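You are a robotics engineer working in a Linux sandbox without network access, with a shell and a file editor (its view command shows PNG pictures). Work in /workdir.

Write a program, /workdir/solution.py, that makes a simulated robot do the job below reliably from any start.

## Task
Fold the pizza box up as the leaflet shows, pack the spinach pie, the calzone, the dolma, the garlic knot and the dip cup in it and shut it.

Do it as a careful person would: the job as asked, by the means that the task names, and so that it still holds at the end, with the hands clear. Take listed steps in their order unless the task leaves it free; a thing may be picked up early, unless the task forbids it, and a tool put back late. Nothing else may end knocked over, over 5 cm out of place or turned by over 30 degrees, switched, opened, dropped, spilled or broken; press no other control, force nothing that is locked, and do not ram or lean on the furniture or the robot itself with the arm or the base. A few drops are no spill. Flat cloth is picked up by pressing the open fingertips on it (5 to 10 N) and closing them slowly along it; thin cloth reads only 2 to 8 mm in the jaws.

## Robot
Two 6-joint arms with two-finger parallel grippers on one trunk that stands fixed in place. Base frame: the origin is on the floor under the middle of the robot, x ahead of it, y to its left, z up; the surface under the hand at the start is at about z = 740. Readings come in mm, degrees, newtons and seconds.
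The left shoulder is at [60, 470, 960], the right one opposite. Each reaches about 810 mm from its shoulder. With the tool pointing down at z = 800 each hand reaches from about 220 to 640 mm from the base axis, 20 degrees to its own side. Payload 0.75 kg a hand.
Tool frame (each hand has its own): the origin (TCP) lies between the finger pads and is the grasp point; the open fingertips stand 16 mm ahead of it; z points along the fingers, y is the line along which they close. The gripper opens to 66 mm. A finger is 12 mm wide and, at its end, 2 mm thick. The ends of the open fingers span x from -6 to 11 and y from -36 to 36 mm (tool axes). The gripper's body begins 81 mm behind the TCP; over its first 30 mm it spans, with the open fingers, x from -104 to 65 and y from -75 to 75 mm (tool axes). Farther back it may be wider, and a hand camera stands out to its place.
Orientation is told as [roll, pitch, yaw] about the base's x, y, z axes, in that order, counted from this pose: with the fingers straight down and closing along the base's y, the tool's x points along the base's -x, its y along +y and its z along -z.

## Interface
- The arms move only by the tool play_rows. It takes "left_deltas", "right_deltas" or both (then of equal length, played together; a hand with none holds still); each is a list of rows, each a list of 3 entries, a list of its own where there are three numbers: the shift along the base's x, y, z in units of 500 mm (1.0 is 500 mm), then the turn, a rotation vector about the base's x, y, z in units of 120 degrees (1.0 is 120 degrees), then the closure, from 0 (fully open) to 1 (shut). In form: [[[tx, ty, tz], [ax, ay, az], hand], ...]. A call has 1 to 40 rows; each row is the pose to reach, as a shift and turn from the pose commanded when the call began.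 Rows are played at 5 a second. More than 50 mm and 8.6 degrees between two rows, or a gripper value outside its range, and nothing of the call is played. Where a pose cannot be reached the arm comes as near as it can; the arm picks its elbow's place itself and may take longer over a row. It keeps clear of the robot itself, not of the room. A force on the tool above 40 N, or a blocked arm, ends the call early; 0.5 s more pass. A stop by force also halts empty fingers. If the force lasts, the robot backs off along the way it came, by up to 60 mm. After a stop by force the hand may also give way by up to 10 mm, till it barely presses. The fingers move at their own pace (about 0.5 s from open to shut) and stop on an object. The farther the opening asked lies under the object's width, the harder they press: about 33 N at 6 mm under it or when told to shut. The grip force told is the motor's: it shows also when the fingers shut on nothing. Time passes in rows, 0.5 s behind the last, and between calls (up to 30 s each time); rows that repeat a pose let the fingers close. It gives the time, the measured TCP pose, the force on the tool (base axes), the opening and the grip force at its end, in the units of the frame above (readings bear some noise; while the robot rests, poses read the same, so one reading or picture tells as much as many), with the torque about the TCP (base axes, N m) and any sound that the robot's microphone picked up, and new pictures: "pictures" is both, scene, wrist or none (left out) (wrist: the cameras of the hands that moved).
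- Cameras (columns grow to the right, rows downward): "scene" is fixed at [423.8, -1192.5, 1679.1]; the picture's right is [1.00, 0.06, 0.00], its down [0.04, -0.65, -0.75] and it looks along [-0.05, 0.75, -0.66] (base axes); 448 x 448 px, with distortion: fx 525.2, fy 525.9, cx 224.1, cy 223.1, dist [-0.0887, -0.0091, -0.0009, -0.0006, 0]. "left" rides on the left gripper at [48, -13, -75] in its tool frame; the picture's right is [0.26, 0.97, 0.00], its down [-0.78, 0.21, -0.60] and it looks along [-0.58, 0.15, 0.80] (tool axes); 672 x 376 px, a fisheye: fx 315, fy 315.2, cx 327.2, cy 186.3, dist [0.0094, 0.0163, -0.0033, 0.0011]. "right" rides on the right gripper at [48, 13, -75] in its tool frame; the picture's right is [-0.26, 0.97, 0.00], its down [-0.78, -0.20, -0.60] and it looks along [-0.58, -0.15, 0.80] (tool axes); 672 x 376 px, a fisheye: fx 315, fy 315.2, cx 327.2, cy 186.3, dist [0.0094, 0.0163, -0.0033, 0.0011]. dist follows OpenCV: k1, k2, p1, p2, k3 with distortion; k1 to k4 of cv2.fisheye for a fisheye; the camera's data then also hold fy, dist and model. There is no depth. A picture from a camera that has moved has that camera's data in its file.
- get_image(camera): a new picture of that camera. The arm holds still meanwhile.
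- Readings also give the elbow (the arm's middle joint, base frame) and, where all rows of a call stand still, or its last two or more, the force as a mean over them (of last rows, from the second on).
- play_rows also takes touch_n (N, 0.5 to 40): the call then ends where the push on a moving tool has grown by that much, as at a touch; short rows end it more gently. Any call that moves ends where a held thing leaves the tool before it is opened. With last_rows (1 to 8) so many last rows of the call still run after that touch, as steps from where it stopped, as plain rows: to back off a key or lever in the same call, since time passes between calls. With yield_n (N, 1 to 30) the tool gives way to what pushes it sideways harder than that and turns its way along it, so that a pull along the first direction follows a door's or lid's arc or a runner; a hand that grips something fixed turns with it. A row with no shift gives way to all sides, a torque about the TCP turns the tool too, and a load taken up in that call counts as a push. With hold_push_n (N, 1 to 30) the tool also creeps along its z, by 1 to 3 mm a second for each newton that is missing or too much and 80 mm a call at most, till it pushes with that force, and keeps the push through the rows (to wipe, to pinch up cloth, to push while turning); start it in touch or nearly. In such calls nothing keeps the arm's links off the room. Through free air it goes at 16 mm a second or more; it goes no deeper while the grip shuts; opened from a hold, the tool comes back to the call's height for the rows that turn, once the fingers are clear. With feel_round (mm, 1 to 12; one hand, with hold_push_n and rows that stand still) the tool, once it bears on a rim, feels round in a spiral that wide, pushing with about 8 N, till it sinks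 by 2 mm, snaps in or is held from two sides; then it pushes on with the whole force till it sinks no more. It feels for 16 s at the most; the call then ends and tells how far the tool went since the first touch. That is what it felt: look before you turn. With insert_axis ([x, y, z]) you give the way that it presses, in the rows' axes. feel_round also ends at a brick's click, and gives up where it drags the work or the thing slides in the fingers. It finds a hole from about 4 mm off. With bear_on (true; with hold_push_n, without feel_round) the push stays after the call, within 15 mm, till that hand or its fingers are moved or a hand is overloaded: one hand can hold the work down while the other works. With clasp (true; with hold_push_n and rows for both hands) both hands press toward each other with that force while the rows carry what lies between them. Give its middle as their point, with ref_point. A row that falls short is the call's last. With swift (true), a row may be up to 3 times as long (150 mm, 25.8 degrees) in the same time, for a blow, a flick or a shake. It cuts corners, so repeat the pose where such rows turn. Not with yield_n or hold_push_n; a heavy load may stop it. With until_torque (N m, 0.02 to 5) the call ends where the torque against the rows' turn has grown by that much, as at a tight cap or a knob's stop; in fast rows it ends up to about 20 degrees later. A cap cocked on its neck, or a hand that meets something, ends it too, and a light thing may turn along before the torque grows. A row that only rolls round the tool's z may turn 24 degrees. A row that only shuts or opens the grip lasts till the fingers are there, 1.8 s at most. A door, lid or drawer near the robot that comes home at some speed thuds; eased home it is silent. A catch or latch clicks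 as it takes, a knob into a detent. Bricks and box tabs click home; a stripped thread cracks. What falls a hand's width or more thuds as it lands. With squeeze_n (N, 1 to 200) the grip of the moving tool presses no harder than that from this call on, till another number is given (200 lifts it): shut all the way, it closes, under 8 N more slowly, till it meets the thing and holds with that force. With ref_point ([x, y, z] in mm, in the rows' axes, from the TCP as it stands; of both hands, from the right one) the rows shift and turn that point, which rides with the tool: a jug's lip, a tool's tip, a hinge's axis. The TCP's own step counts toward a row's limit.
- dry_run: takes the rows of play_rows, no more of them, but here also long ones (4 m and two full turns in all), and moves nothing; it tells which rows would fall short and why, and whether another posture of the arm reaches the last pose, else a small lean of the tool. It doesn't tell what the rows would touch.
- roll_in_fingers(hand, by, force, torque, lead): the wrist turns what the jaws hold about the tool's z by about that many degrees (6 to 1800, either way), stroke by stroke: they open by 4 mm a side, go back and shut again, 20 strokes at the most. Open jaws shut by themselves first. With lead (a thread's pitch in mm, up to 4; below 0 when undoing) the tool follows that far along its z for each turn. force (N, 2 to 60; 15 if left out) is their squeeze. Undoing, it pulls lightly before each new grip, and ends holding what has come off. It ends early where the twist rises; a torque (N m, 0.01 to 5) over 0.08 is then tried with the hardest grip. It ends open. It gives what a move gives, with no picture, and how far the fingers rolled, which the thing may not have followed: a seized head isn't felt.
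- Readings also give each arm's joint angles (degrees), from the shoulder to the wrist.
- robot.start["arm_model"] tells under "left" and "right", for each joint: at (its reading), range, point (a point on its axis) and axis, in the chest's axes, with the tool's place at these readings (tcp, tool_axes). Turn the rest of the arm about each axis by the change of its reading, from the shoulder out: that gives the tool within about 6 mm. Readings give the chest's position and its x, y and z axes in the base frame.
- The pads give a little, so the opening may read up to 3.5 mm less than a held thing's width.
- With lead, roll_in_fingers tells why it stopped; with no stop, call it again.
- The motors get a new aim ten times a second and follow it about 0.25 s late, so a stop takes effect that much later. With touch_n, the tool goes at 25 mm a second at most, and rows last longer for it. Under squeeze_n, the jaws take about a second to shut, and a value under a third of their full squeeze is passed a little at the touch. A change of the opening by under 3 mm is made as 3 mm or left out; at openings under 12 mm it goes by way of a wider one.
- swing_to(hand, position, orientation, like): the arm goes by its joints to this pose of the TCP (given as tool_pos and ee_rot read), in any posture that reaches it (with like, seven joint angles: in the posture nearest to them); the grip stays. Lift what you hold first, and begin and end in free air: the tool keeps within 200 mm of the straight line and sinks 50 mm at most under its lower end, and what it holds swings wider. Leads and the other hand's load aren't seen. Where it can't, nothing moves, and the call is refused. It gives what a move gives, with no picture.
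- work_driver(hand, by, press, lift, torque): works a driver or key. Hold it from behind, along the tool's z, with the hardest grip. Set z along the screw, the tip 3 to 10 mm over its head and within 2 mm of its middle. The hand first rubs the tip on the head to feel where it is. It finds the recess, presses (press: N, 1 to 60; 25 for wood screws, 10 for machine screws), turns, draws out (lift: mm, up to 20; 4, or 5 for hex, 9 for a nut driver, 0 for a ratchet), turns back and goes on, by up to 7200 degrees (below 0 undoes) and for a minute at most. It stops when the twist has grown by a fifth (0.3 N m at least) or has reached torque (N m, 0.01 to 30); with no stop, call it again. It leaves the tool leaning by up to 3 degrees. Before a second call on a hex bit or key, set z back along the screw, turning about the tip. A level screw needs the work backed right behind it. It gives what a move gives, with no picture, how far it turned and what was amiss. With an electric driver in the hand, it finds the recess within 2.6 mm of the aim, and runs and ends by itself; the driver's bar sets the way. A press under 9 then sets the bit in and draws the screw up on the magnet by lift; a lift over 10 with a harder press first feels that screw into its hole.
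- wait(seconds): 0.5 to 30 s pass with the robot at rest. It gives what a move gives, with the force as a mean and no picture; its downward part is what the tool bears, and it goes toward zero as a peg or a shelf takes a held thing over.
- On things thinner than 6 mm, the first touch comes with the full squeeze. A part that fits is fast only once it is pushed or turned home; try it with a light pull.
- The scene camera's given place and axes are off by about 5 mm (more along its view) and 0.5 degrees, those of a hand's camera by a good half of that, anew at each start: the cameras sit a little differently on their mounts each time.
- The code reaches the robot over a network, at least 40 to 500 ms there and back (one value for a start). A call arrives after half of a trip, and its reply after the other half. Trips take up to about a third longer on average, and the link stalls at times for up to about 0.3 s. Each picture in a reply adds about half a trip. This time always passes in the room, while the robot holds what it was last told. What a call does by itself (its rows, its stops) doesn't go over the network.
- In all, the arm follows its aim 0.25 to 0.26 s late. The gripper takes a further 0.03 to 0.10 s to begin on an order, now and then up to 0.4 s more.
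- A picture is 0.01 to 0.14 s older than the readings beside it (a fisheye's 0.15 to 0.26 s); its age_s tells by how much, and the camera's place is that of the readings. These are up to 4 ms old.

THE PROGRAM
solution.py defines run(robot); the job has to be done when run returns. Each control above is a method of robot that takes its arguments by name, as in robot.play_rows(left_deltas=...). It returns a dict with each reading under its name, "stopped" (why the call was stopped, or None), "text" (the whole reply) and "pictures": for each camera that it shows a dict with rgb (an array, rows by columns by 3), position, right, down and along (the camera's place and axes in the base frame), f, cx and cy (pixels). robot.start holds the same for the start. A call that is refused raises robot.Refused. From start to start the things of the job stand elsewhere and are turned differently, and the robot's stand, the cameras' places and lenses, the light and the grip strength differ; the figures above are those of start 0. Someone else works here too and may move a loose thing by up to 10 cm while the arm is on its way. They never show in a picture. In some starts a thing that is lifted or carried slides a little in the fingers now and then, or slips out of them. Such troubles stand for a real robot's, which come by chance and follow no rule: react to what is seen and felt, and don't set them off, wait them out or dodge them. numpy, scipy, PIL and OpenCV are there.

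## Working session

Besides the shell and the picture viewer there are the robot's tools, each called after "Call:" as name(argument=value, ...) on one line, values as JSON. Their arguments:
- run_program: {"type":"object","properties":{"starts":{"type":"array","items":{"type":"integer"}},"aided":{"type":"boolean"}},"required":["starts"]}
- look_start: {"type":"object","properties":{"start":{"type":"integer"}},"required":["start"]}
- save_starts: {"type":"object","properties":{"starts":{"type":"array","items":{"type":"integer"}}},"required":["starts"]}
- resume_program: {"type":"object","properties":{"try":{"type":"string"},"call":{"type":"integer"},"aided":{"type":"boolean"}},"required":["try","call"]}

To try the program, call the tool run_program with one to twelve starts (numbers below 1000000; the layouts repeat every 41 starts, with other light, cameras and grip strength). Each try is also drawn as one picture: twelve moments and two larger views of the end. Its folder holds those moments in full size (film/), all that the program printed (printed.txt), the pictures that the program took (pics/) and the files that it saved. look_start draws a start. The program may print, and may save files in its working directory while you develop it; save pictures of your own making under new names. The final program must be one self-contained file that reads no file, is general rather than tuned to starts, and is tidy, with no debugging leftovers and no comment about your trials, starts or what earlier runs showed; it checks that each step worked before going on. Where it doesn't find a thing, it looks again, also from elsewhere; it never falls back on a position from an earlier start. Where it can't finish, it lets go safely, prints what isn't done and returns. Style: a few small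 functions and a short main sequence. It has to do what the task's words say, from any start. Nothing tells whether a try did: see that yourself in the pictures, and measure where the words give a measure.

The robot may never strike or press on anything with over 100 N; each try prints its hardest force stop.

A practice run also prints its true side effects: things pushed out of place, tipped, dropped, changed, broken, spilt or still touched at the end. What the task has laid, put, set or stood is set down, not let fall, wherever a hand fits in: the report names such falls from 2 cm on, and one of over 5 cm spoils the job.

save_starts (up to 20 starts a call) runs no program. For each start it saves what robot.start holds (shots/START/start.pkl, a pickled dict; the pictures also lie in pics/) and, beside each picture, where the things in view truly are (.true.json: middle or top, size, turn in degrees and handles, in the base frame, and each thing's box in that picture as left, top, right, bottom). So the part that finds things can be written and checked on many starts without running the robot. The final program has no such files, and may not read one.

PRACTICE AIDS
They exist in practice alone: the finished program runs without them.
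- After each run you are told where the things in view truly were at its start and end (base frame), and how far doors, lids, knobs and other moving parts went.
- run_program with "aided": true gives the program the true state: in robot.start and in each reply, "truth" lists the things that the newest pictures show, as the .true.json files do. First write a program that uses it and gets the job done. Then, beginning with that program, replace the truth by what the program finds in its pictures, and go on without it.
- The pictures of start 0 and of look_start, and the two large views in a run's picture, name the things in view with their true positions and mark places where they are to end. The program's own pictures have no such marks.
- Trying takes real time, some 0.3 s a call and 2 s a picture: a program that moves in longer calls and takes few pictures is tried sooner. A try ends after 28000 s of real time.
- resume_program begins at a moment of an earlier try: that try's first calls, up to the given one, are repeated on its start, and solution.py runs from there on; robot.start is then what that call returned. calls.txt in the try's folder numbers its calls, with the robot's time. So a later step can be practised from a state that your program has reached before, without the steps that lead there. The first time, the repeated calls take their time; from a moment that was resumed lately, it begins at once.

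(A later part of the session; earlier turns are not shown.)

```bash
cd /workdir; cp final_081.py solution.py; cat runs/082_start1/out.txt; grep -A1 -E "^5(0[5-9]|1[0-9]|2[0-9]) " runs/082_start1/log.txt | cut -c1-170 | head -60
```

```text
edge 180.0
471 == shut the lid
531 fit 457 0.001 [397 34 2.] [ 2.3 3.2 -0.6] bw=44/53 lid=65/53 flap=41/56 nbe=93/88 Nwg=92/96
531 == shut the lid
582 fit 547 0.000 [397 28 2.] [ 3.3 2.6 -0.6] bw=88/88 lid=95/94 flap=85/86
DONE
MF 4 0.0 0.0 0.0 0.0
584 calls 181 s real
505 K [ 0 -102 84.] e[-6 1.8 -3.4] F[ 0 4 -2.] w0.0 
505 F [-45 93 36.] e[ 0.1 -2 -0.1] F[-0 -2 -8.] w8.7 
  bw=84 fw=90 iw=89 lbe=93 lid=7 rbe=94 rfe=90 rs=90 wt=92 W=84 [[394.0, 26.0, 741.0], 0]
506 K [ 0 -74 81.] e[ 3.1 -4.7 -4.2] F[ 0 4 -4.] w0.0 
506 F [-45 93 36.] e[-0 -2 -0.1] F[ 0 -2 -8.] w8.7 
  bw=91 fw=90 iw=89 lbe=94 lid=30 rbe=94 rfe=90 rs=90 wt=92 W=91 [[394.0, 26.0, 741.0], 0]
508 K [ -0 -43 96.] e[ 2 -4.1 -5.5] F[ 0 2 -3.] w0.0 
508 F [-45 93 36.] e[ 0.2 -1.9 -0.2] F[-0 -1 -8.] w8.7 
  bw=91 fw=90 iw=89 lbe=97 lid=48 llw=99 rfe=90 rs=90 wt=92 W=91 [[394.0, 27.0, 741.0], 0]
509 K [ 0 -16 101.] e[ 1 -2.3 -2.8] F[ 0 2 -3.] w0.0 
509 F [-45 93 36.] e[ 0.2 -1.8 -0.3] F[-0 -1 -8.] w8.7 
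  bw=91 fw=90 iw=89 lid=57 llw=99 rfe=90 rlw=96 rs=90 wt=92 W=91 [[394.0, 27.0, 741.0], 0]
510 K [ -0 3 102.] e[ 7.5 -6.8 -1.6] F[-0 1 -2.] w0.0 
510 F [-45 93 36.] e[ 0.9 -1.2 -0.2] F[ 0 -1 -8.] w8.7 
  fw=90 iw=89 lf=66 lid=60 llw=99 rfe=90 rlw=96 rs=90 wt=92 W=91 [[396.0, 28.0, 741.0], 0]
511 K [ 0 -1 105.] e[ 3.1 -4.2 -1.7] F[ 0 1 -2.] w0.0 
511 F [-45 93 36.] e[ 0.9 -1.3 -0.1] F[-0 -1 -8.] w8.7 
  fw=90 iw=89 lf=66 lid=58 llw=99 rfe=90 rlw=96 rs=90 wt=92 W=91 [[396.0, 28.0, 741.0], 0]
512 F [-45 93 36.] e[ 0.8 -1.3 -0.1] F[0 0 0.] w8.7 
  fw=90 iw=89 lf=66 lid=58 llw=99 rfe=90 rlw=96 rs=90 wt=92 W=91 [[396.0, 28.0, 741.0], 0]
513 F [-45 93 36.] e[ 0.7 -1.1 -1.3] F[0 0 0.] w19.3 
  fw=89 iw=88 lf=66 lid=58 llw=99 rfe=90 rlw=99 rs=90 wt=91 W=91 [[397.0, 27.0, 741.0], 0]
514 F [-45 93 36.] e[ 0.7 -1.1 -1.5] F[0 0 0.] w19.3 
  fw=89 iw=88 lf=66 lid=58 llw=99 rfe=90 rlw=99 rs=90 wt=91 W=91 [[397.0, 27.0, 741.0], 0]
515 F [-45 93 36.] e[ 0.7 -1 -1.6] F[0 0 0.] w19.3 
  fw=89 iw=88 lf=66 lid=58 llw=99 rfe=90 rlw=99 rs=90 wt=91 W=91 [[397.0, 27.0, 741.0], 0]
516 F [-76 93 62.] e[ 2.2 0.9 -0.6] F[0 0 0.] w19.6 
  fw=89 iw=88 lf=66 lid=58 llw=99 rfe=90 rlw=96 rs=90 wt=91 W=91 [[394.0, 30.0, 741.0], 0]
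517 F [-76 153 62.] e[-1 1 1.6] F[0 0 0.] w19.6 
  bw=91 fw=89 iw=88 lf=66 lid=58 llw=99 rfe=90 rlw=96 wt=91 W=91 [[394.0, 30.0, 741.0], 0]
518 F [-40 220 110.] e[1.1 3.3 0.4] F[0 0 0.] w19.6 
  bw=91 lbe=95 lf=66 lid=58 llw=99 ls=90 rbe=95 rlw=96 rs=90 W=91 [[394.0, 30.0, 741.0], 0]
519 F [ 0 190 110.] e[ 0.6 2 -0.7] F[0 0 0.] w19.6 
  bw=91 lbe=95 lf=66 lid=57 llw=99 rbe=95 rlw=96 rs=90 wt=91 W=91 [[394.0, 30.0, 741.0], 0]
520 F [ -0 150 100.] e[ 0.2 -1.2 -1.9] F[0 0 0.] w0.0 
  bw=91 fw=89 iw=88 lf=66 lfe=90 lid=57 llw=99 rlw=96 wt=91 W=91 [[394.0, 30.0, 741.0], 0]
521 K [-0 6 91.] e[-1.1 -0.8 -2.5] F[ 0 1 -3.] w0.0 
  bw=91 fw=89 iw=88 lf=66 lfe=90 lid=68 llw=99 rlw=96 wt=91 W=91 [[394.0, 30.0, 741.0], 0]
522 K [-0 10 78.] e[-3.2 -1.3 -7.5] F[ 0 2 -6.] w0.0 
  bw=91 fw=89 iw=88 lf=66 lid=78 llw=99 rlw=96 rs=90 wt=91 W=92 [[394.0, 29.0, 741.0], 0]
523 K [-0 12 67.] e[-3.9 -1.7 -9.2] F[-0 2 -8.] w0.0 
  bw=91 fw=89 lf=44 lid=86 llw=99 ls=90 rlw=96 rs=90 wt=91 W=91 [[394.0, 30.0, 741.0], 0]
525 K [-0 12 67.] e[-2.6 -0.2 -8.5] F[0 0 0.] w0.0 
  bw=91 fw=89 lf=45 lid=86 llw=98 ls=90 rlw=96 rs=90 wt=91 W=91 [[395.0, 31.0, 741.0], 0]
526 K [-0 12 77.] e[0.3 0.9 2.4] F[0 0 0.] w0.0 
  bw=88 fw=89 iw=88 lf=56 lid=77 llw=98 ls=90 rlw=96 wt=91 W=88 [[395.0, 31.0, 741.0], 0]
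527 K [ -0 12 107.] e[-0.5 -0.4 -1.9] F[0 0 0.] w0.0 
  fw=89 iw=88 lf=56 lfe=90 lid=68 llw=98 rfe=90 rlw=96 wt=91 W=84 [[395.0, 31.0, 741.0], 0]
528 K [ -0 -138 167.] e[ 2.8 -0.3 -2.6] F[0 0 0.] w0.0 
  fw=89 iw=88 lf=56 lfe=90 lid=53 llw=98 rfe=90 rlw=96 wt=91 W=52 [[395.0, 31.0, 741.0], 0]
529 F [ 0 170 170.] e[ 0.1 -0.4 0.9] F[0 0 0.] w65.8 
  bw=53 fw=89 iw=88 lf=56 lid=53 llw=98 rbe=88 rlw=96 wt=91 W=52 [[395.0, 31.0, 741.0], 0]
```

Call:
run_program(starts=[40,2051,2052,2054,2055,2056,2058,2059,2060,2062,2063,2065])

```text
start 40: the program ran to its end; ended at 1367 s after 479 calls; force stops 0; side effects: none; picture: runs/083_start40/film.png
truly, at the start (base frame, mm): pizza box middle [445.0, 186.0, 741.0], turned -171.0 degrees; spinach pie middle [427.0, 532.0, 751.0], turned 107.0 degrees; pizza box inside top [446.0, 184.0, 743.0], turned -171.0 degrees; calzone middle [582.0, 517.0, 751.0], turned -130.0 degrees; dolma middle [415.0, -252.0, 750.0], turned 50.0 degrees; garlic knot middle [602.0, -263.0, 751.0], turned -85.0 degrees; dip cup middle [318.0, 536.0, 752.0], turned 43.0 degrees; pizza box right back ear middle [350.0, 48.0, 741.0], turned to 0.0 degrees (shut 90.0, open 0.0); pizza box right lid wing middle [378.0, -68.0, 741.0], turned to 0.0 degrees (shut 90.0, open 0.0); pizza box inner wall middle [418.0, 360.0, 741.0], turned to 0.0 degrees (shut 90.0, open 0.0); pizza box right side middle [331.0, 168.0, 741.0], turned to 0.0 degrees (shut 90.0, open 0.0); pizza box wall top middle [422.0, 333.0, 741.0], turned to -0.0 degrees (shut 90.0, open 0.0); pizza box back wall middle [465.0, 66.0, 741.0], turned to -0.0 degrees (shut 90.0, open 0.0); pizza box lid middle [483.0, -48.0, 741.0], turned to 0.0 degrees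 (shut 90.0, open 0.0); pizza box right front ear middle [312.0, 289.0, 741.0], turned to -0.0 degrees (shut 90.0, open 0.0); pizza box front wall middle [426.0, 306.0, 741.0], turned to -0.0 degrees (shut 90.0, open 0.0)
truly, at the end (base frame, mm): pizza box middle [393.0, 26.0, 741.0], turned -177.0 degrees; pizza box inside top [393.0, 24.0, 743.0], turned -177.0 degrees; pizza box wall top middle [388.0, 119.0, 791.0], turned to 90.0 degrees (shut 90.0, open 0.0); pizza box front wall middle [388.0, 123.0, 766.0], turned to 89.4 degrees (shut 90.0, open 0.0); pizza box inner wall middle [388.0, 116.0, 766.0], turned to 89.2 degrees (shut 90.0, open 0.0); pizza box lid flap middle [388.0, 111.0, 764.0], turned to 85.4 degrees (shut 90.0, open 0.0); pizza box back wall middle [398.0, -71.0, 766.0], turned to 87.7 degrees (shut 90.0, open 0.0)
truly, parts that move: pizza box right back ear turns from 90 (shut) to 0 (open) degrees: 0 at the start, -66 to 157.5 on the way, 90 at the end; pizza box right lid wing turns from 90 (shut) to 0 (open) degrees: 0 at the start, 0 to 158.4 on the way, 94.4 at the end; pizza box inner wall turns from 90 (shut) to 0 (open) degrees: 0 at the start, 0 to 109.7 on the way, 89.2 at the end; pizza box right side turns from 90 (shut) to 0 (open) degrees: 0 at the start, 0 to 156.9 on the way, 90.3 at the end; pizza box wall top turns from 90 (shut) to 0 (open) degrees: -0 at the start, -0 to 97.2 on the way, 90 at the end; pizza box back wall turns from 90 (shut) to 0 (open) degrees: -0 at the start, -2.9 to 90.7 on the way, 87.7 at the end; pizza box lid turns from 90 (shut) to 0 (open) degrees: 0 at the start, -1.7 to 94.4 on the way, 94.4 at the end; pizza box right front ear turns from 90 (shut) to 0 (open) degrees: -0 at the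 start, -66 to 146.6 on the way, 89.6 at the end

start 2051: the program ran to its end; ended at 1417 s after 498 calls; force stops 0; side effects: none; picture: runs/083_start2051/film.png
truly, at the start (base frame, mm): pizza box middle [312.0, 33.0, 741.0], turned 162.0 degrees; spinach pie middle [380.0, 446.0, 751.0], turned -88.0 degrees; pizza box inside top [312.0, 31.0, 743.0], turned 162.0 degrees; calzone middle [462.0, 265.0, 751.0], turned -83.0 degrees; dolma middle [359.0, -425.0, 750.0], turned -80.0 degrees; garlic knot middle [297.0, -418.0, 751.0], turned 87.0 degrees; dip cup middle [581.0, 339.0, 752.0], turned 62.0 degrees; pizza box front wall middle [350.0, 148.0, 741.0], turned to -0.0 degrees (shut 90.0, open 0.0); pizza box wall top middle [359.0, 175.0, 741.0], turned to -0.0 degrees (shut 90.0, open 0.0); pizza box inner wall middle [367.0, 201.0, 741.0], turned to 0.0 degrees (shut 90.0, open 0.0); pizza box left back ear middle [385.0, -118.0, 741.0], turned to 0.0 degrees (shut 90.0, open 0.0); pizza box right front ear middle [240.0, 185.0, 741.0], turned to -0.0 degrees (shut 90.0, open 0.0); pizza box back wall middle [275.0, -82.0, 741.0], turned to -0.0 degrees (shut 90.0, open 0.0); pizza box left side middle [423.0, -3.0, 741.0], turned to 0.0 degrees (shut 90.0, open 0.0); pizza box left front ear middle [461.0, 113.0, 741.0], turned to -0.0 degrees (shut 90.0, open 0.0); pizza box right side middle [202.0, 69.0, 741.0], turned to -0.0 degrees (shut 90.0, open 0.0)
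truly, at the end (base frame, mm): pizza box middle [401.0, 24.0, 741.0], turned -177.0 degrees; pizza box inside top [401.0, 22.0, 743.0], turned -177.0 degrees; pizza box wall top middle [396.0, 117.0, 791.0], turned to 90.5 degrees (shut 90.0, open 0.0); pizza box front wall middle [396.0, 120.0, 766.0], turned to 89.4 degrees (shut 90.0, open 0.0); pizza box lid flap middle [397.0, 109.0, 764.0], turned to 86.0 degrees (shut 90.0, open 0.0); pizza box back wall middle [406.0, -74.0, 766.0], turned to 88.2 degrees (shut 90.0, open 0.0)
truly, parts that move: pizza box front wall turns from 90 (shut) to 0 (open) degrees: -0 at the start, -0 to 90.6 on the way, 89.4 at the end; pizza box wall top turns from 90 (shut) to 0 (open) degrees: -0 at the start, -0 to 97.9 on the way, 90.5 at the end; pizza box inner wall turns from 90 (shut) to 0 (open) degrees: 0 at the start, 0 to 107.1 on the way, 88.7 at the end; pizza box left back ear turns from 90 (shut) to 0 (open) degrees: 0 at the start, -74.2 to 156.7 on the way, 89.6 at the end; pizza box right front ear turns from 90 (shut) to 0 (open) degrees: -0 at the start, -61 to 147.9 on the way, 89.6 at the end; pizza box back wall turns from 90 (shut) to 0 (open) degrees: -0 at the start, -3 to 90.7 on the way, 88.2 at the end; pizza box left side turns from 90 (shut) to 0 (open) degrees: 0 at the start, 0 to 159.5 on the way, 90.2 at the end; pizza box left front ear turns from 90 (shut) to 0 (open) degrees: -0 at the start, -74.3 to 148.1 on the way, 89.6 at the end

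start 2052: the program ran to its end; ended at 1506 s after 525 calls; force stops 1, the hardest at 40 N; side effects: none; picture: runs/083_start2052/film.png
truly, at the start (base frame, mm): pizza box middle [424.0, -93.0, 741.0], turned 10.0 degrees; spinach pie middle [465.0, 349.0, 751.0], turned 19.0 degrees; pizza box inside top [424.0, -91.0, 743.0], turned 10.0 degrees; calzone middle [365.0, 438.0, 751.0], turned -133.0 degrees; dolma middle [399.0, -416.0, 750.0], turned 166.0 degrees; garlic knot middle [533.0, -367.0, 751.0], turned -11.0 degrees; dip cup middle [581.0, 284.0, 752.0], turned 60.0 degrees; pizza box front wall middle [445.0, -212.0, 741.0], turned to -0.0 degrees (shut 90.0, open 0.0); pizza box left side middle [310.0, -113.0, 741.0], turned to 0.0 degrees (shut 90.0, open 0.0); pizza box left front ear middle [331.0, -233.0, 741.0], turned to -0.0 degrees (shut 90.0, open 0.0); pizza box wall top middle [450.0, -239.0, 741.0], turned to -0.0 degrees (shut 90.0, open 0.0); pizza box inner wall middle [454.0, -266.0, 741.0], turned to 0.0 degrees (shut 90.0, open 0.0); pizza box left lid wing middle [278.0, 126.0, 741.0], turned to 0.0 degrees (shut 90.0, open 0.0); pizza box lid middle [383.0, 141.0, 741.0], turned to 0.0 degrees (shut 90.0, open 0.0); pizza box right side middle [539.0, -73.0, 741.0], turned to 0.0 degrees (shut 90.0, open 0.0); pizza box right front ear middle [559.0, -193.0, 741.0], turned to -0.0 degrees (shut 90.0, open 0.0)
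truly, at the end (base frame, mm): pizza box wall top middle [388.0, -119.0, 791.0], turned to 81.2 degrees (shut 90.0, open 0.0); pizza box front wall middle [388.0, -123.0, 766.0], turned to 89.5 degrees (shut 90.0, open 0.0); pizza box inner wall middle [389.0, -116.0, 767.0], turned to 97.9 degrees (shut 90.0, open 0.0); pizza box back wall middle [396.0, 71.0, 766.0], turned to 88.0 degrees (shut 90.0, open 0.0)
truly, parts that move: pizza box front wall turns from 90 (shut) to 0 (open) degrees: -0 at the start, -0 to 90.6 on the way, 89.5 at the end; pizza box left side turns from 90 (shut) to 0 (open) degrees: 0 at the start, 0 to 155.3 on the way, 91 at the end; pizza box left front ear turns from 90 (shut) to 0 (open) degrees: -0 at the start, -60.9 to 147.7 on the way, 89.6 at the end; pizza box wall top turns from 90 (shut) to 0 (open) degrees: -0 at the start, -0 to 98 on the way, 81.2 at the end; pizza box inner wall turns from 90 (shut) to 0 (open) degrees: 0 at the start, 0 to 108.8 on the way, 97.9 at the end; pizza box left lid wing turns from 90 (shut) to 0 (open) degrees: 0 at the start, 0 to 161 on the way, 95.8 at the end; pizza box lid turns from 90 (shut) to 0 (open) degrees: 0 at the start, -1.6 to 93.5 on the way, 93.5 at the end; pizza box right side turns from 90 (shut) to 0 (open) degrees: 0 at the start, 0 to 159.9 on the way, 90 at the end
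roll the front wall in: stopped in row 1 (left hand): the force on the tool passed its limit at 40 N (the readings are from after the stop); the commanded pose is now the measured one

start 2054: the program ran to its end; ended at 1620 s after 520 calls; force stops 0; side effects: none; picture: runs/083_start2054/film.png
truly, at the start (base frame, mm): pizza box middle [497.0, -12.0, 741.0], turned 174.0 degrees; spinach pie middle [268.0, 309.0, 751.0], turned 115.0 degrees; pizza box inside top [497.0, -14.0, 743.0], turned 174.0 degrees; calzone middle [479.0, 290.0, 751.0], turned -78.0 degrees; dolma middle [290.0, -214.0, 750.0], turned 143.0 degrees; garlic knot middle [360.0, -486.0, 751.0], turned -120.0 degrees; dip cup middle [593.0, 306.0, 752.0], turned -98.0 degrees; pizza box right back ear middle [370.0, -120.0, 741.0], turned to 0.0 degrees (shut 90.0, open 0.0); pizza box right side middle [382.0, 0.0, 741.0], turned to 0.0 degrees (shut 90.0, open 0.0); pizza box right front ear middle [394.0, 121.0, 741.0], turned to -0.0 degrees (shut 90.0, open 0.0); pizza box back wall middle [485.0, -133.0, 741.0], turned to -0.0 degrees (shut 90.0, open 0.0); pizza box right lid wing middle [367.0, -241.0, 741.0], turned to 0.0 degrees (shut 90.0, open 0.0); pizza box inner wall middle [515.0, 164.0, 741.0], turned to 0.0 degrees (shut 90.0, open 0.0); pizza box wall top middle [512.0, 136.0, 741.0], turned to -0.0 degrees (shut 90.0, open 0.0); pizza box front wall middle [510.0, 109.0, 741.0], turned to -0.0 degrees (shut 90.0, open 0.0); pizza box lid middle [473.0, -248.0, 741.0], turned to 0.0 degrees (shut 90.0, open 0.0)
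truly, at the end (base frame, mm): pizza box middle [393.0, 21.0, 741.0], turned -177.0 degrees; pizza box wall top middle [389.0, 114.0, 791.0], turned to 90.2 degrees (shut 90.0, open 0.0); pizza box front wall middle [389.0, 117.0, 766.0], turned to 89.4 degrees (shut 90.0, open 0.0); pizza box inner wall middle [389.0, 110.0, 766.0], turned to 89.0 degrees (shut 90.0, open 0.0); pizza box lid flap middle [389.0, 106.0, 766.0], turned to 86.0 degrees (shut 90.0, open 0.0); pizza box back wall middle [398.0, -77.0, 766.0], turned to 87.6 degrees (shut 90.0, open 0.0)
truly, parts that move: pizza box right back ear turns from 90 (shut) to 0 (open) degrees: 0 at the start, -62.2 to 157.5 on the way, 89.9 at the end; pizza box right side turns from 90 (shut) to 0 (open) degrees: 0 at the start, 0 to 155.7 on the way, 90.1 at the end; pizza box right front ear turns from 90 (shut) to 0 (open) degrees: -0 at the start, -62.2 to 147.6 on the way, 89.6 at the end; pizza box back wall turns from 90 (shut) to 0 (open) degrees: -0 at the start, -4.6 to 90.7 on the way, 87.6 at the end; pizza box right lid wing turns from 90 (shut) to 0 (open) degrees: 0 at the start, 0 to 158.2 on the way, 94.2 at the end; pizza box inner wall turns from 90 (shut) to 0 (open) degrees: 0 at the start, 0 to 110.6 on the way, 89 at the end; pizza box wall top turns from 90 (shut) to 0 (open) degrees: -0 at the start, -0 to 97.5 on the way, 90.2 at the end; pizza box front wall turns from 90 (shut) to 0 (open) degrees: -0 at the start, -0 to 90.6 on the way, 89.4 at the end

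start 2055: the program ran to its end; ended at 1502 s after 536 calls; force stops 0; side effects: none; picture: runs/083_start2055/film.png
truly, at the start (base frame, mm): pizza box middle [358.0, 68.0, 741.0], turned 157.0 degrees; spinach pie middle [270.0, 420.0, 751.0], turned 45.0 degrees; pizza box inside top [357.0, 66.0, 743.0], turned 157.0 degrees; calzone middle [542.0, 301.0, 751.0], turned -42.0 degrees; dolma middle [322.0, -383.0, 750.0], turned 168.0 degrees; garlic knot middle [539.0, -295.0, 751.0], turned -55.0 degrees; dip cup middle [629.0, 451.0, 752.0], turned -160.0 degrees; pizza box back wall middle [310.0, -44.0, 741.0], turned to -0.0 degrees (shut 90.0, open 0.0); pizza box left back ear middle [416.0, -89.0, 741.0], turned to 0.0 degrees (shut 90.0, open 0.0); pizza box lid middle [264.0, -150.0, 741.0], turned to 0.0 degrees (shut 90.0, open 0.0); pizza box left side middle [464.0, 21.0, 741.0], turned to 0.0 degrees (shut 90.0, open 0.0); pizza box right back ear middle [203.0, 3.0, 741.0], turned to 0.0 degrees (shut 90.0, open 0.0); pizza box left lid wing middle [360.0, -195.0, 741.0], turned to 0.0 degrees (shut 90.0, open 0.0); pizza box right front ear middle [300.0, 226.0, 741.0], turned to -0.0 degrees (shut 90.0, open 0.0); pizza box wall top middle [417.0, 204.0, 741.0], turned to -0.0 degrees (shut 90.0, open 0.0); pizza box front wall middle [406.0, 179.0, 741.0], turned to -0.0 degrees (shut 90.0, open 0.0)
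truly, at the end (base frame, mm): pizza box middle [392.0, 24.0, 741.0], turned -176.0 degrees; pizza box wall top middle [385.0, 117.0, 790.0], turned to 90.6 degrees (shut 90.0, open 0.0); pizza box front wall middle [385.0, 121.0, 766.0], turned to 89.4 degrees (shut 90.0, open 0.0); pizza box inner wall middle [385.0, 114.0, 766.0], turned to 88.5 degrees (shut 90.0, open 0.0); pizza box lid flap middle [386.0, 109.0, 764.0], turned to 86.0 degrees (shut 90.0, open 0.0); pizza box back wall middle [398.0, -73.0, 766.0], turned to 88.1 degrees (shut 90.0, open 0.0)
truly, parts that move: pizza box back wall turns from 90 (shut) to 0 (open) degrees: -0 at the start, -4.1 to 90.7 on the way, 88.1 at the end; pizza box left back ear turns from 90 (shut) to 0 (open) degrees: 0 at the start, -72.6 to 157.1 on the way, 89.9 at the end; pizza box lid turns from 90 (shut) to 0 (open) degrees: 0 at the start, -1.5 to 93.9 on the way, 93.9 at the end; pizza box left side turns from 90 (shut) to 0 (open) degrees: 0 at the start, 0 to 159 on the way, 89.9 at the end; pizza box right back ear turns from 90 (shut) to 0 (open) degrees: 0 at the start, -57.2 to 158.5 on the way, 89.9 at the end; pizza box left lid wing turns from 90 (shut) to 0 (open) degrees: 0 at the start, 0 to 161.9 on the way, 96.3 at the end; pizza box right front ear turns from 90 (shut) to 0 (open) degrees: -0 at the start, -57.2 to 147.7 on the way, 89.6 at the end; pizza box wall top turns from 90 (shut) to 0 (open) degrees: -0 at the start, -0 to 97.7 on the way, 90.6 at the end

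start 2056: the program ran to its end; ended at 1767 s after 590 calls; force stops 0; side effects: side calzone was dropped, not set down; calzone was let fall 6 cm into its place; picture: runs/083_start2056/film.png
truly, at the start (base frame, mm): pizza box middle [360.0, 45.0, 741.0], turned -5.0 degrees; spinach pie middle [592.0, 396.0, 751.0], turned -105.0 degrees; pizza box inside top [360.0, 47.0, 743.0], turned -5.0 degrees; calzone middle [573.0, 222.0, 751.0], turned -27.0 degrees; dolma middle [286.0, -213.0, 750.0], turned 4.0 degrees; garlic knot middle [409.0, -244.0, 751.0], turned 5.0 degrees; dip cup middle [233.0, 489.0, 752.0], turned 110.0 degrees; pizza box lid middle [379.0, 282.0, 741.0], turned to 0.0 degrees (shut 90.0, open 0.0); pizza box lid flap middle [388.0, 393.0, 741.0], turned to 0.0 degrees (shut 90.0, open 0.0); pizza box right lid wing middle [486.0, 277.0, 741.0], turned to 0.0 degrees (shut 90.0, open 0.0); pizza box left lid wing middle [274.0, 294.0, 741.0], turned to 0.0 degrees (shut 90.0, open 0.0); pizza box back wall middle [370.0, 166.0, 741.0], turned to -0.0 degrees (shut 90.0, open 0.0); pizza box right back ear middle [486.0, 156.0, 741.0], turned to 0.0 degrees (shut 90.0, open 0.0); pizza box left front ear middle [235.0, -67.0, 741.0], turned to -0.0 degrees (shut 90.0, open 0.0); pizza box left back ear middle [254.0, 175.0, 741.0], turned to 0.0 degrees (shut 90.0, open 0.0); pizza box front wall middle [350.0, -75.0, 741.0], turned to -0.0 degrees (shut 90.0, open 0.0)
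truly, at the end (base frame, mm): pizza box middle [393.0, -23.0, 741.0], turned 1.0 degrees; spinach pie middle [429.0, 13.0, 754.0], turned 0.0 degrees; pizza box inside top [393.0, -22.0, 743.0], turned 1.0 degrees; calzone middle [482.0, 340.0, 759.0], turned 121.0 degrees; dolma middle [436.0, -59.0, 753.0], turned 91.0 degrees; garlic knot middle [400.0, -59.0, 754.0], turned -24.0 degrees; dip cup middle [344.0, -51.0, 755.0], turned -69.0 degrees; pizza box lid flap middle [388.0, 312.0, 761.0], turned to 70.6 degrees (shut 90.0, open 0.0); pizza box left lid wing middle [305.0, 216.0, 761.0], turned to 96.4 degrees (shut 90.0, open 0.0); pizza box lid middle [390.0, 214.0, 741.0], turned to -0.0 degrees (shut 90.0, open 0.0); pizza box right lid wing middle [475.0, 218.0, 761.0], turned to 96.1 degrees (shut 90.0, open 0.0); pizza box wall top middle [394.0, -117.0, 791.0], turned to 90.2 degrees (shut 90.0, open 0.0); pizza box left front ear middle [332.0, -118.0, 766.0], turned to 89.6 degrees (shut 90.0, open 0.0); pizza box front wall middle [395.0, -120.0, 766.0], turned to 89.4 degrees (shut 90.0, open 0.0); pizza box inner wall middle [394.0, -113.0, 766.0], turned to 88.9 degrees (shut 90.0, open 0.0); pizza box right front ear middle [457.0, -116.0, 766.0], turned to 89.6 degrees (shut 90.0, open 0.0)
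truly, parts that move: pizza box lid turns from 90 (shut) to 0 (open) degrees: 0 at the start, -0.1 to 3.7 on the way, -0 at the end; pizza box lid flap turns from 90 (shut) to 0 (open) degrees: 0 at the start, 0 to 125.2 on the way, 70.6 at the end; pizza box right lid wing turns from 90 (shut) to 0 (open) degrees: 0 at the start, 0 to 160.8 on the way, 96.1 at the end; pizza box left lid wing turns from 90 (shut) to 0 (open) degrees: 0 at the start, 0 to 160.9 on the way, 96.4 at the end; pizza box back wall turns from 90 (shut) to 0 (open) degrees: -0 at the start, -4.6 to 0.3 on the way, 0 at the end; pizza box right back ear turns from 90 (shut) to 0 (open) degrees: 0 at the start, -74.2 to 156.5 on the way, 93 at the end; pizza box left front ear turns from 90 (shut) to 0 (open) degrees: -0 at the start, -60 to 147.1 on the way, 89.6 at the end; pizza box left back ear turns from 90 (shut) to 0 (open) degrees: 0 at the start, -60 to 158.5 on the way, 94.1 at the end
Stopped: could not pack the calzone in 5 tries.
Not done: pack the calzone, shut the lid

start 2058: the program ran to its end; ended at 1706 s after 535 calls; force stops 2, the hardest at 40 N; side effects: none; picture: runs/083_start2058/film.png
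truly, at the start (base frame, mm): pizza box middle [334.0, 168.0, 741.0], turned 177.0 degrees; spinach pie middle [583.0, 336.0, 751.0], turned 62.0 degrees; pizza box inside top [334.0, 166.0, 743.0], turned 177.0 degrees; calzone middle [314.0, 450.0, 751.0], turned -105.0 degrees; dolma middle [249.0, -363.0, 750.0], turned 26.0 degrees; garlic knot middle [449.0, -274.0, 751.0], turned 41.0 degrees; pizza box front wall middle [340.0, 289.0, 741.0], turned to -0.0 degrees (shut 90.0, open 0.0); pizza box wall top middle [341.0, 317.0, 741.0], turned to -0.0 degrees (shut 90.0, open 0.0); pizza box inner wall middle [343.0, 344.0, 741.0], turned to 0.0 degrees (shut 90.0, open 0.0); pizza box lid middle [323.0, -69.0, 741.0], turned to 0.0 degrees (shut 90.0, open 0.0); pizza box left front ear middle [456.0, 285.0, 741.0], turned to -0.0 degrees (shut 90.0, open 0.0); pizza box left lid wing middle [429.0, -78.0, 741.0], turned to 0.0 degrees (shut 90.0, open 0.0); pizza box right front ear middle [224.0, 296.0, 741.0], turned to -0.0 degrees (shut 90.0, open 0.0); pizza box lid flap middle [318.0, -181.0, 741.0], turned to 0.0 degrees (shut 90.0, open 0.0); pizza box back wall middle [329.0, 47.0, 741.0], turned to -0.0 degrees (shut 90.0, open 0.0); pizza box right lid wing middle [217.0, -68.0, 741.0], turned to 0.0 degrees (shut 90.0, open 0.0)
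truly, at the end (base frame, mm): pizza box middle [399.0, 31.0, 741.0], turned -178.0 degrees; pizza box inside top [399.0, 29.0, 743.0], turned -178.0 degrees; pizza box wall top middle [396.0, 124.0, 790.0], turned to 91.0 degrees (shut 90.0, open 0.0); pizza box front wall middle [396.0, 127.0, 766.0], turned to 89.4 degrees (shut 90.0, open 0.0); pizza box inner wall middle [396.0, 120.0, 766.0], turned to 88.1 degrees (shut 90.0, open 0.0); pizza box lid flap middle [396.0, 116.0, 769.0], turned to 86.6 degrees (shut 90.0, open 0.0); pizza box back wall middle [403.0, -67.0, 766.0], turned to 87.5 degrees (shut 90.0, open 0.0)
truly, parts that move: pizza box front wall turns from 90 (shut) to 0 (open) degrees: -0 at the start, -0 to 90.5 on the way, 89.4 at the end; pizza box wall top turns from 90 (shut) to 0 (open) degrees: -0 at the start, -0.2 to 97.3 on the way, 91 at the end; pizza box inner wall turns from 90 (shut) to 0 (open) degrees: 0 at the start, -0.1 to 109.2 on the way, 88.1 at the end; pizza box lid turns from 90 (shut) to 0 (open) degrees: 0 at the start, -1.8 to 93 on the way, 93 at the end; pizza box left front ear turns from 90 (shut) to 0 (open) degrees: -0 at the start, -74.7 to 149.3 on the way, 89.6 at the end; pizza box left lid wing turns from 90 (shut) to 0 (open) degrees: 0 at the start, 0 to 161.9 on the way, 96 at the end; pizza box right front ear turns from 90 (shut) to 0 (open) degrees: -0 at the start, -63.5 to 147.3 on the way, 89.6 at the end; pizza box lid flap turns from 90 (shut) to 0 (open) degrees: 0 at the start, 0 to 124.4 on the way, 86.6 at the end
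bring the blank within reach: stopped in row 4 (left hand): the force on the tool passed its limit at 40 N (the readings are from after the stop); the commanded pose is now the measured one
fold the near side up: stopped in row 5 (left hand): the force on the tool passed its limit at 40 N (the readings are from after the stop); the commanded pose is now the measured one

start 2059: the program ran to its end; ended at 1773 s after 630 calls; force stops 0; side effects: none; picture: runs/083_start2059/film.png
truly, at the start (base frame, mm): pizza box middle [370.0, 154.0, 741.0], turned -160.0 degrees; spinach pie middle [532.0, 426.0, 751.0], turned -175.0 degrees; pizza box inside top [371.0, 153.0, 743.0], turned -160.0 degrees; calzone middle [293.0, 472.0, 751.0], turned -37.0 degrees; dolma middle [289.0, -325.0, 750.0], turned -36.0 degrees; garlic knot middle [323.0, -224.0, 751.0], turned -120.0 degrees; dip cup middle [679.0, 319.0, 752.0], turned -134.0 degrees; pizza box wall top middle [318.0, 294.0, 741.0], turned to -0.0 degrees (shut 90.0, open 0.0); pizza box front wall middle [328.0, 268.0, 741.0], turned to -0.0 degrees (shut 90.0, open 0.0); pizza box inner wall middle [308.0, 320.0, 741.0], turned to 0.0 degrees (shut 90.0, open 0.0); pizza box left front ear middle [436.0, 309.0, 741.0], turned to -0.0 degrees (shut 90.0, open 0.0); pizza box right back ear middle [303.0, 1.0, 741.0], turned to 0.0 degrees (shut 90.0, open 0.0); pizza box right lid wing middle [354.0, -108.0, 741.0], turned to 0.0 degrees (shut 90.0, open 0.0); pizza box back wall middle [412.0, 41.0, 741.0], turned to -0.0 degrees (shut 90.0, open 0.0); pizza box lid middle [453.0, -68.0, 741.0], turned to 0.0 degrees (shut 90.0, open 0.0); pizza box right front ear middle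 [219.0, 228.0, 741.0], turned to -0.0 degrees (shut 90.0, open 0.0)
truly, at the end (base frame, mm): pizza box middle [399.0, 20.0, 741.0], turned -177.0 degrees; pizza box wall top middle [394.0, 114.0, 791.0], turned to 90.1 degrees (shut 90.0, open 0.0); pizza box front wall middle [393.0, 117.0, 766.0], turned to 89.4 degrees (shut 90.0, open 0.0); pizza box inner wall middle [394.0, 110.0, 766.0], turned to 89.0 degrees (shut 90.0, open 0.0); pizza box lid flap middle [394.0, 106.0, 764.0], turned to 85.3 degrees (shut 90.0, open 0.0); pizza box back wall middle [404.0, -77.0, 766.0], turned to 87.6 degrees (shut 90.0, open 0.0)
truly, parts that move: pizza box wall top turns from 90 (shut) to 0 (open) degrees: -0 at the start, -0 to 97.9 on the way, 90.1 at the end; pizza box front wall turns from 90 (shut) to 0 (open) degrees: -0 at the start, -0 to 90.6 on the way, 89.4 at the end; pizza box inner wall turns from 90 (shut) to 0 (open) degrees: 0 at the start, 0 to 110.3 on the way, 89 at the end; pizza box left front ear turns from 90 (shut) to 0 (open) degrees: -0 at the start, -73.9 to 148.8 on the way, 89.6 at the end; pizza box right back ear turns from 90 (shut) to 0 (open) degrees: 0 at the start, -59.6 to 158 on the way, 90 at the end; pizza box right lid wing turns from 90 (shut) to 0 (open) degrees: 0 at the start, 0 to 162.3 on the way, 96.5 at the end; pizza box back wall turns from 90 (shut) to 0 (open) degrees: -0 at the start, -2.9 to 90.7 on the way, 87.6 at the end; pizza box lid turns from 90 (shut) to 0 (open) degrees: 0 at the start, -1.6 to 94.5 on the way, 94.4 at the end

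start 2060: the program ran to its end; ended at 1527 s after 554 calls; force stops 0; side effects: none; picture: runs/083_start2060/film.png
truly, at the start (base frame, mm): pizza box middle [324.0, -11.0, 741.0], turned -149.0 degrees; spinach pie middle [342.0, 233.0, 751.0], turned -12.0 degrees; pizza box inside top [325.0, -13.0, 743.0], turned -149.0 degrees; calzone middle [482.0, 317.0, 751.0], turned -69.0 degrees; dolma middle [238.0, -278.0, 750.0], turned 97.0 degrees; garlic knot middle [418.0, -456.0, 751.0], turned -29.0 degrees; dip cup middle [504.0, 146.0, 752.0], turned -90.0 degrees; pizza box back wall middle [387.0, -115.0, 741.0], turned to -0.0 degrees (shut 90.0, open 0.0); pizza box lid middle [446.0, -215.0, 741.0], turned to 0.0 degrees (shut 90.0, open 0.0); pizza box right back ear middle [287.0, -175.0, 741.0], turned to 0.0 degrees (shut 90.0, open 0.0); pizza box right lid wing middle [357.0, -272.0, 741.0], turned to 0.0 degrees (shut 90.0, open 0.0); pizza box left front ear middle [361.0, 153.0, 741.0], turned to -0.0 degrees (shut 90.0, open 0.0); pizza box front wall middle [262.0, 93.0, 741.0], turned to -0.0 degrees (shut 90.0, open 0.0); pizza box wall top middle [248.0, 117.0, 741.0], turned to -0.0 degrees (shut 90.0, open 0.0); pizza box inner wall middle [234.0, 140.0, 741.0], turned to 0.0 degrees (shut 90.0, open 0.0); pizza box left lid wing middle [539.0, -163.0, 741.0], turned to 0.0 degrees (shut 90.0, open 0.0)
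truly, at the end (base frame, mm): pizza box middle [397.0, 19.0, 741.0], turned -177.0 degrees; pizza box inside top [397.0, 17.0, 743.0], turned -177.0 degrees; pizza box wall top middle [392.0, 112.0, 791.0], turned to 90.0 degrees (shut 90.0, open 0.0); pizza box front wall middle [392.0, 116.0, 766.0], turned to 89.4 degrees (shut 90.0, open 0.0); pizza box inner wall middle [393.0, 108.0, 766.0], turned to 89.2 degrees (shut 90.0, open 0.0); pizza box lid flap middle [393.0, 104.0, 764.0], turned to 86.1 degrees (shut 90.0, open 0.0); pizza box back wall middle [401.0, -78.0, 766.0], turned to 88.3 degrees (shut 90.0, open 0.0)
truly, parts that move: pizza box back wall turns from 90 (shut) to 0 (open) degrees: -0 at the start, -3.8 to 90.7 on the way, 88.3 at the end; pizza box lid turns from 90 (shut) to 0 (open) degrees: 0 at the start, -1.5 to 94.5 on the way, 93.8 at the end; pizza box right back ear turns from 90 (shut) to 0 (open) degrees: 0 at the start, -63.3 to 157.4 on the way, 90 at the end; pizza box right lid wing turns from 90 (shut) to 0 (open) degrees: 0 at the start, 0 to 160.9 on the way, 95.8 at the end; pizza box left front ear turns from 90 (shut) to 0 (open) degrees: -0 at the start, -72.3 to 149.1 on the way, 89.6 at the end; pizza box front wall turns from 90 (shut) to 0 (open) degrees: -0 at the start, -0 to 90.5 on the way, 89.4 at the end; pizza box wall top turns from 90 (shut) to 0 (open) degrees: -0 at the start, -0 to 97.9 on the way, 90 at the end; pizza box inner wall turns from 90 (shut) to 0 (open) degrees: 0 at the start, 0 to 110.2 on the way, 89.2 at the end

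start 2062: the program ran to its end; ended at 1439 s after 499 calls; force stops 0; side effects: none; picture: runs/083_start2062/film.png
truly, at the start (base frame, mm): pizza box middle [384.0, 61.0, 741.0], turned -171.0 degrees; spinach pie middle [249.0, 341.0, 751.0], turned -58.0 degrees; pizza box inside top [385.0, 59.0, 743.0], turned -171.0 degrees; calzone middle [626.0, 306.0, 751.0], turned 12.0 degrees; dolma middle [325.0, -419.0, 750.0], turned 70.0 degrees; garlic knot middle [259.0, -406.0, 751.0], turned 44.0 degrees; dip cup middle [492.0, 283.0, 752.0], turned -177.0 degrees; pizza box wall top middle [361.0, 208.0, 741.0], turned to -0.0 degrees (shut 90.0, open 0.0); pizza box front wall middle [365.0, 180.0, 741.0], turned to -0.0 degrees (shut 90.0, open 0.0); pizza box inner wall middle [356.0, 235.0, 741.0], turned to 0.0 degrees (shut 90.0, open 0.0); pizza box right lid wing middle [318.0, -194.0, 741.0], turned to 0.0 degrees (shut 90.0, open 0.0); pizza box left front ear middle [479.0, 200.0, 741.0], turned to -0.0 degrees (shut 90.0, open 0.0); pizza box right back ear middle [289.0, -77.0, 741.0], turned to 0.0 degrees (shut 90.0, open 0.0); pizza box right front ear middle [250.0, 163.0, 741.0], turned to -0.0 degrees (shut 90.0, open 0.0); pizza box lid middle [422.0, -174.0, 741.0], turned to 0.0 degrees (shut 90.0, open 0.0); pizza box back wall middle [404.0, -59.0, 741.0], turned to -0.0 degrees (shut 90.0, open 0.0)
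truly, at the end (base frame, mm): pizza box middle [398.0, 26.0, 741.0], turned -178.0 degrees; pizza box inside top [398.0, 24.0, 743.0], turned -178.0 degrees; pizza box wall top middle [395.0, 120.0, 791.0], turned to 88.2 degrees (shut 90.0, open 0.0); pizza box front wall middle [395.0, 123.0, 766.0], turned to 89.4 degrees (shut 90.0, open 0.0); pizza box inner wall middle [395.0, 116.0, 767.0], turned to 90.9 degrees (shut 90.0, open 0.0); pizza box lid flap middle [395.0, 111.0, 767.0], turned to 86.4 degrees (shut 90.0, open 0.0); pizza box back wall middle [401.0, -71.0, 766.0], turned to 87.7 degrees (shut 90.0, open 0.0)
truly, parts that move: pizza box wall top turns from 90 (shut) to 0 (open) degrees: -0 at the start, -0 to 97.9 on the way, 88.2 at the end; pizza box front wall turns from 90 (shut) to 0 (open) degrees: -0 at the start, -0 to 90.5 on the way, 89.4 at the end; pizza box inner wall turns from 90 (shut) to 0 (open) degrees: 0 at the start, 0 to 109 on the way, 90.9 at the end; pizza box right lid wing turns from 90 (shut) to 0 (open) degrees: 0 at the start, 0 to 163.1 on the way, 96.8 at the end; pizza box left front ear turns from 90 (shut) to 0 (open) degrees: -0 at the start, -74.3 to 147.3 on the way, 89.6 at the end; pizza box right back ear turns from 90 (shut) to 0 (open) degrees: 0 at the start, -56.4 to 158.9 on the way, 91.7 at the end; pizza box right front ear turns from 90 (shut) to 0 (open) degrees: -0 at the start, -56.4 to 147.5 on the way, 89.6 at the end; pizza box lid turns from 90 (shut) to 0 (open) degrees: 0 at the start, -1.6 to 93.5 on the way, 93.4 at the end

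start 2063: the program ran to its end; ended at 1519 s after 521 calls; force stops 0; side effects: none; picture: runs/083_start2063/film.png
truly, at the start (base frame, mm): pizza box middle [450.0, 120.0, 741.0], turned 159.0 degrees; spinach pie middle [388.0, 413.0, 751.0], turned -156.0 degrees; pizza box inside top [449.0, 118.0, 743.0], turned 159.0 degrees; calzone middle [539.0, 420.0, 751.0], turned 38.0 degrees; dolma middle [263.0, -266.0, 750.0], turned 171.0 degrees; garlic knot middle [386.0, -412.0, 751.0], turned 159.0 degrees; dip cup middle [417.0, 506.0, 752.0], turned -161.0 degrees; pizza box right back ear middle [299.0, 47.0, 741.0], turned to 0.0 degrees (shut 90.0, open 0.0); pizza box right lid wing middle [266.0, -68.0, 741.0], turned to 0.0 degrees (shut 90.0, open 0.0); pizza box back wall middle [407.0, 6.0, 741.0], turned to -0.0 degrees (shut 90.0, open 0.0); pizza box lid middle [367.0, -103.0, 741.0], turned to 0.0 degrees (shut 90.0, open 0.0); pizza box inner wall middle [512.0, 285.0, 741.0], turned to 0.0 degrees (shut 90.0, open 0.0); pizza box right front ear middle [385.0, 275.0, 741.0], turned to -0.0 degrees (shut 90.0, open 0.0); pizza box wall top middle [503.0, 259.0, 741.0], turned to -0.0 degrees (shut 90.0, open 0.0); pizza box front wall middle [493.0, 233.0, 741.0], turned to -0.0 degrees (shut 90.0, open 0.0); pizza box right side middle [341.0, 160.0, 741.0], turned to 0.0 degrees (shut 90.0, open 0.0)
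truly, at the end (base frame, mm): pizza box middle [393.0, 23.0, 741.0], turned -177.0 degrees; pizza box inside top [393.0, 21.0, 743.0], turned -177.0 degrees; pizza box wall top middle [389.0, 116.0, 791.0], turned to 90.3 degrees (shut 90.0, open 0.0); pizza box front wall middle [388.0, 120.0, 766.0], turned to 89.4 degrees (shut 90.0, open 0.0); pizza box lid flap middle [389.0, 108.0, 764.0], turned to 85.9 degrees (shut 90.0, open 0.0); pizza box back wall middle [398.0, -74.0, 766.0], turned to 88.1 degrees (shut 90.0, open 0.0)
truly, parts that move: pizza box right back ear turns from 90 (shut) to 0 (open) degrees: 0 at the start, -61.1 to 158 on the way, 90 at the end; pizza box right lid wing turns from 90 (shut) to 0 (open) degrees: 0 at the start, 0 to 160.6 on the way, 95.7 at the end; pizza box back wall turns from 90 (shut) to 0 (open) degrees: -0 at the start, -2.8 to 90.7 on the way, 88.1 at the end; pizza box lid turns from 90 (shut) to 0 (open) degrees: 0 at the start, -1.6 to 94 on the way, 93.9 at the end; pizza box inner wall turns from 90 (shut) to 0 (open) degrees: 0 at the start, 0 to 109 on the way, 88.9 at the end; pizza box right front ear turns from 90 (shut) to 0 (open) degrees: -0 at the start, -61.2 to 147.5 on the way, 89.6 at the end; pizza box wall top turns from 90 (shut) to 0 (open) degrees: -0 at the start, -0 to 97.4 on the way, 90.3 at the end; pizza box front wall turns from 90 (shut) to 0 (open) degrees: -0 at the start, -0 to 90.6 on the way, 89.4 at the end

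start 2065: the program ran to its end; ended at 1529 s after 549 calls; force stops 0; side effects: none; picture: runs/083_start2065/film.png
truly, at the start (base frame, mm): pizza box middle [378.0, -35.0, 741.0], turned -148.0 degrees; spinach pie middle [311.0, 402.0, 751.0], turned 125.0 degrees; pizza box inside top [379.0, -36.0, 743.0], turned -148.0 degrees; calzone middle [338.0, 260.0, 751.0], turned -15.0 degrees; dolma middle [351.0, -422.0, 750.0], turned -127.0 degrees; garlic knot middle [265.0, -296.0, 751.0], turned 60.0 degrees; dip cup middle [416.0, 359.0, 752.0], turned -119.0 degrees; pizza box left front ear middle [413.0, 131.0, 741.0], turned to -0.0 degrees (shut 90.0, open 0.0); pizza box inner wall middle [285.0, 116.0, 741.0], turned to 0.0 degrees (shut 90.0, open 0.0); pizza box wall top middle [300.0, 92.0, 741.0], turned to -0.0 degrees (shut 90.0, open 0.0); pizza box front wall middle [314.0, 69.0, 741.0], turned to -0.0 degrees (shut 90.0, open 0.0); pizza box left side middle [477.0, 26.0, 741.0], turned to 0.0 degrees (shut 90.0, open 0.0); pizza box right side middle [279.0, -95.0, 741.0], turned to 0.0 degrees (shut 90.0, open 0.0); pizza box right back ear middle [343.0, -198.0, 741.0], turned to 0.0 degrees (shut 90.0, open 0.0); pizza box back wall middle [442.0, -138.0, 741.0], turned to -0.0 degrees (shut 90.0, open 0.0); pizza box right front ear middle [215.0, 9.0, 741.0], turned to -0.0 degrees (shut 90.0, open 0.0)
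truly, at the end (base frame, mm): pizza box middle [398.0, 20.0, 741.0], turned -177.0 degrees; pizza box inside top [398.0, 18.0, 743.0], turned -177.0 degrees; pizza box wall top middle [393.0, 113.0, 791.0], turned to 89.1 degrees (shut 90.0, open 0.0); pizza box front wall middle [393.0, 117.0, 766.0], turned to 89.4 degrees (shut 90.0, open 0.0); pizza box inner wall middle [393.0, 109.0, 766.0], turned to 90.1 degrees (shut 90.0, open 0.0); pizza box lid flap middle [393.0, 105.0, 764.0], turned to 85.6 degrees (shut 90.0, open 0.0); pizza box back wall middle [403.0, -78.0, 766.0], turned to 87.9 degrees (shut 90.0, open 0.0)
truly, parts that move: pizza box left front ear turns from 90 (shut) to 0 (open) degrees: -0 at the start, -75.8 to 147.5 on the way, 89.6 at the end; pizza box inner wall turns from 90 (shut) to 0 (open) degrees: 0 at the start, 0 to 109.1 on the way, 90.1 at the end; pizza box wall top turns from 90 (shut) to 0 (open) degrees: -0 at the start, -0 to 97.9 on the way, 89.1 at the end; pizza box front wall turns from 90 (shut) to 0 (open) degrees: -0 at the start, -0 to 90.5 on the way, 89.4 at the end; pizza box left side turns from 90 (shut) to 0 (open) degrees: 0 at the start, 0 to 160 on the way, 90 at the end; pizza box right side turns from 90 (shut) to 0 (open) degrees: 0 at the start, 0 to 153.8 on the way, 90.1 at the end; pizza box right back ear turns from 90 (shut) to 0 (open) degrees: 0 at the start, -55.8 to 158.1 on the way, 90 at the end; pizza box back wall turns from 90 (shut) to 0 (open) degrees: -0 at the start, -3.3 to 90.7 on the way, 87.9 at the end
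```

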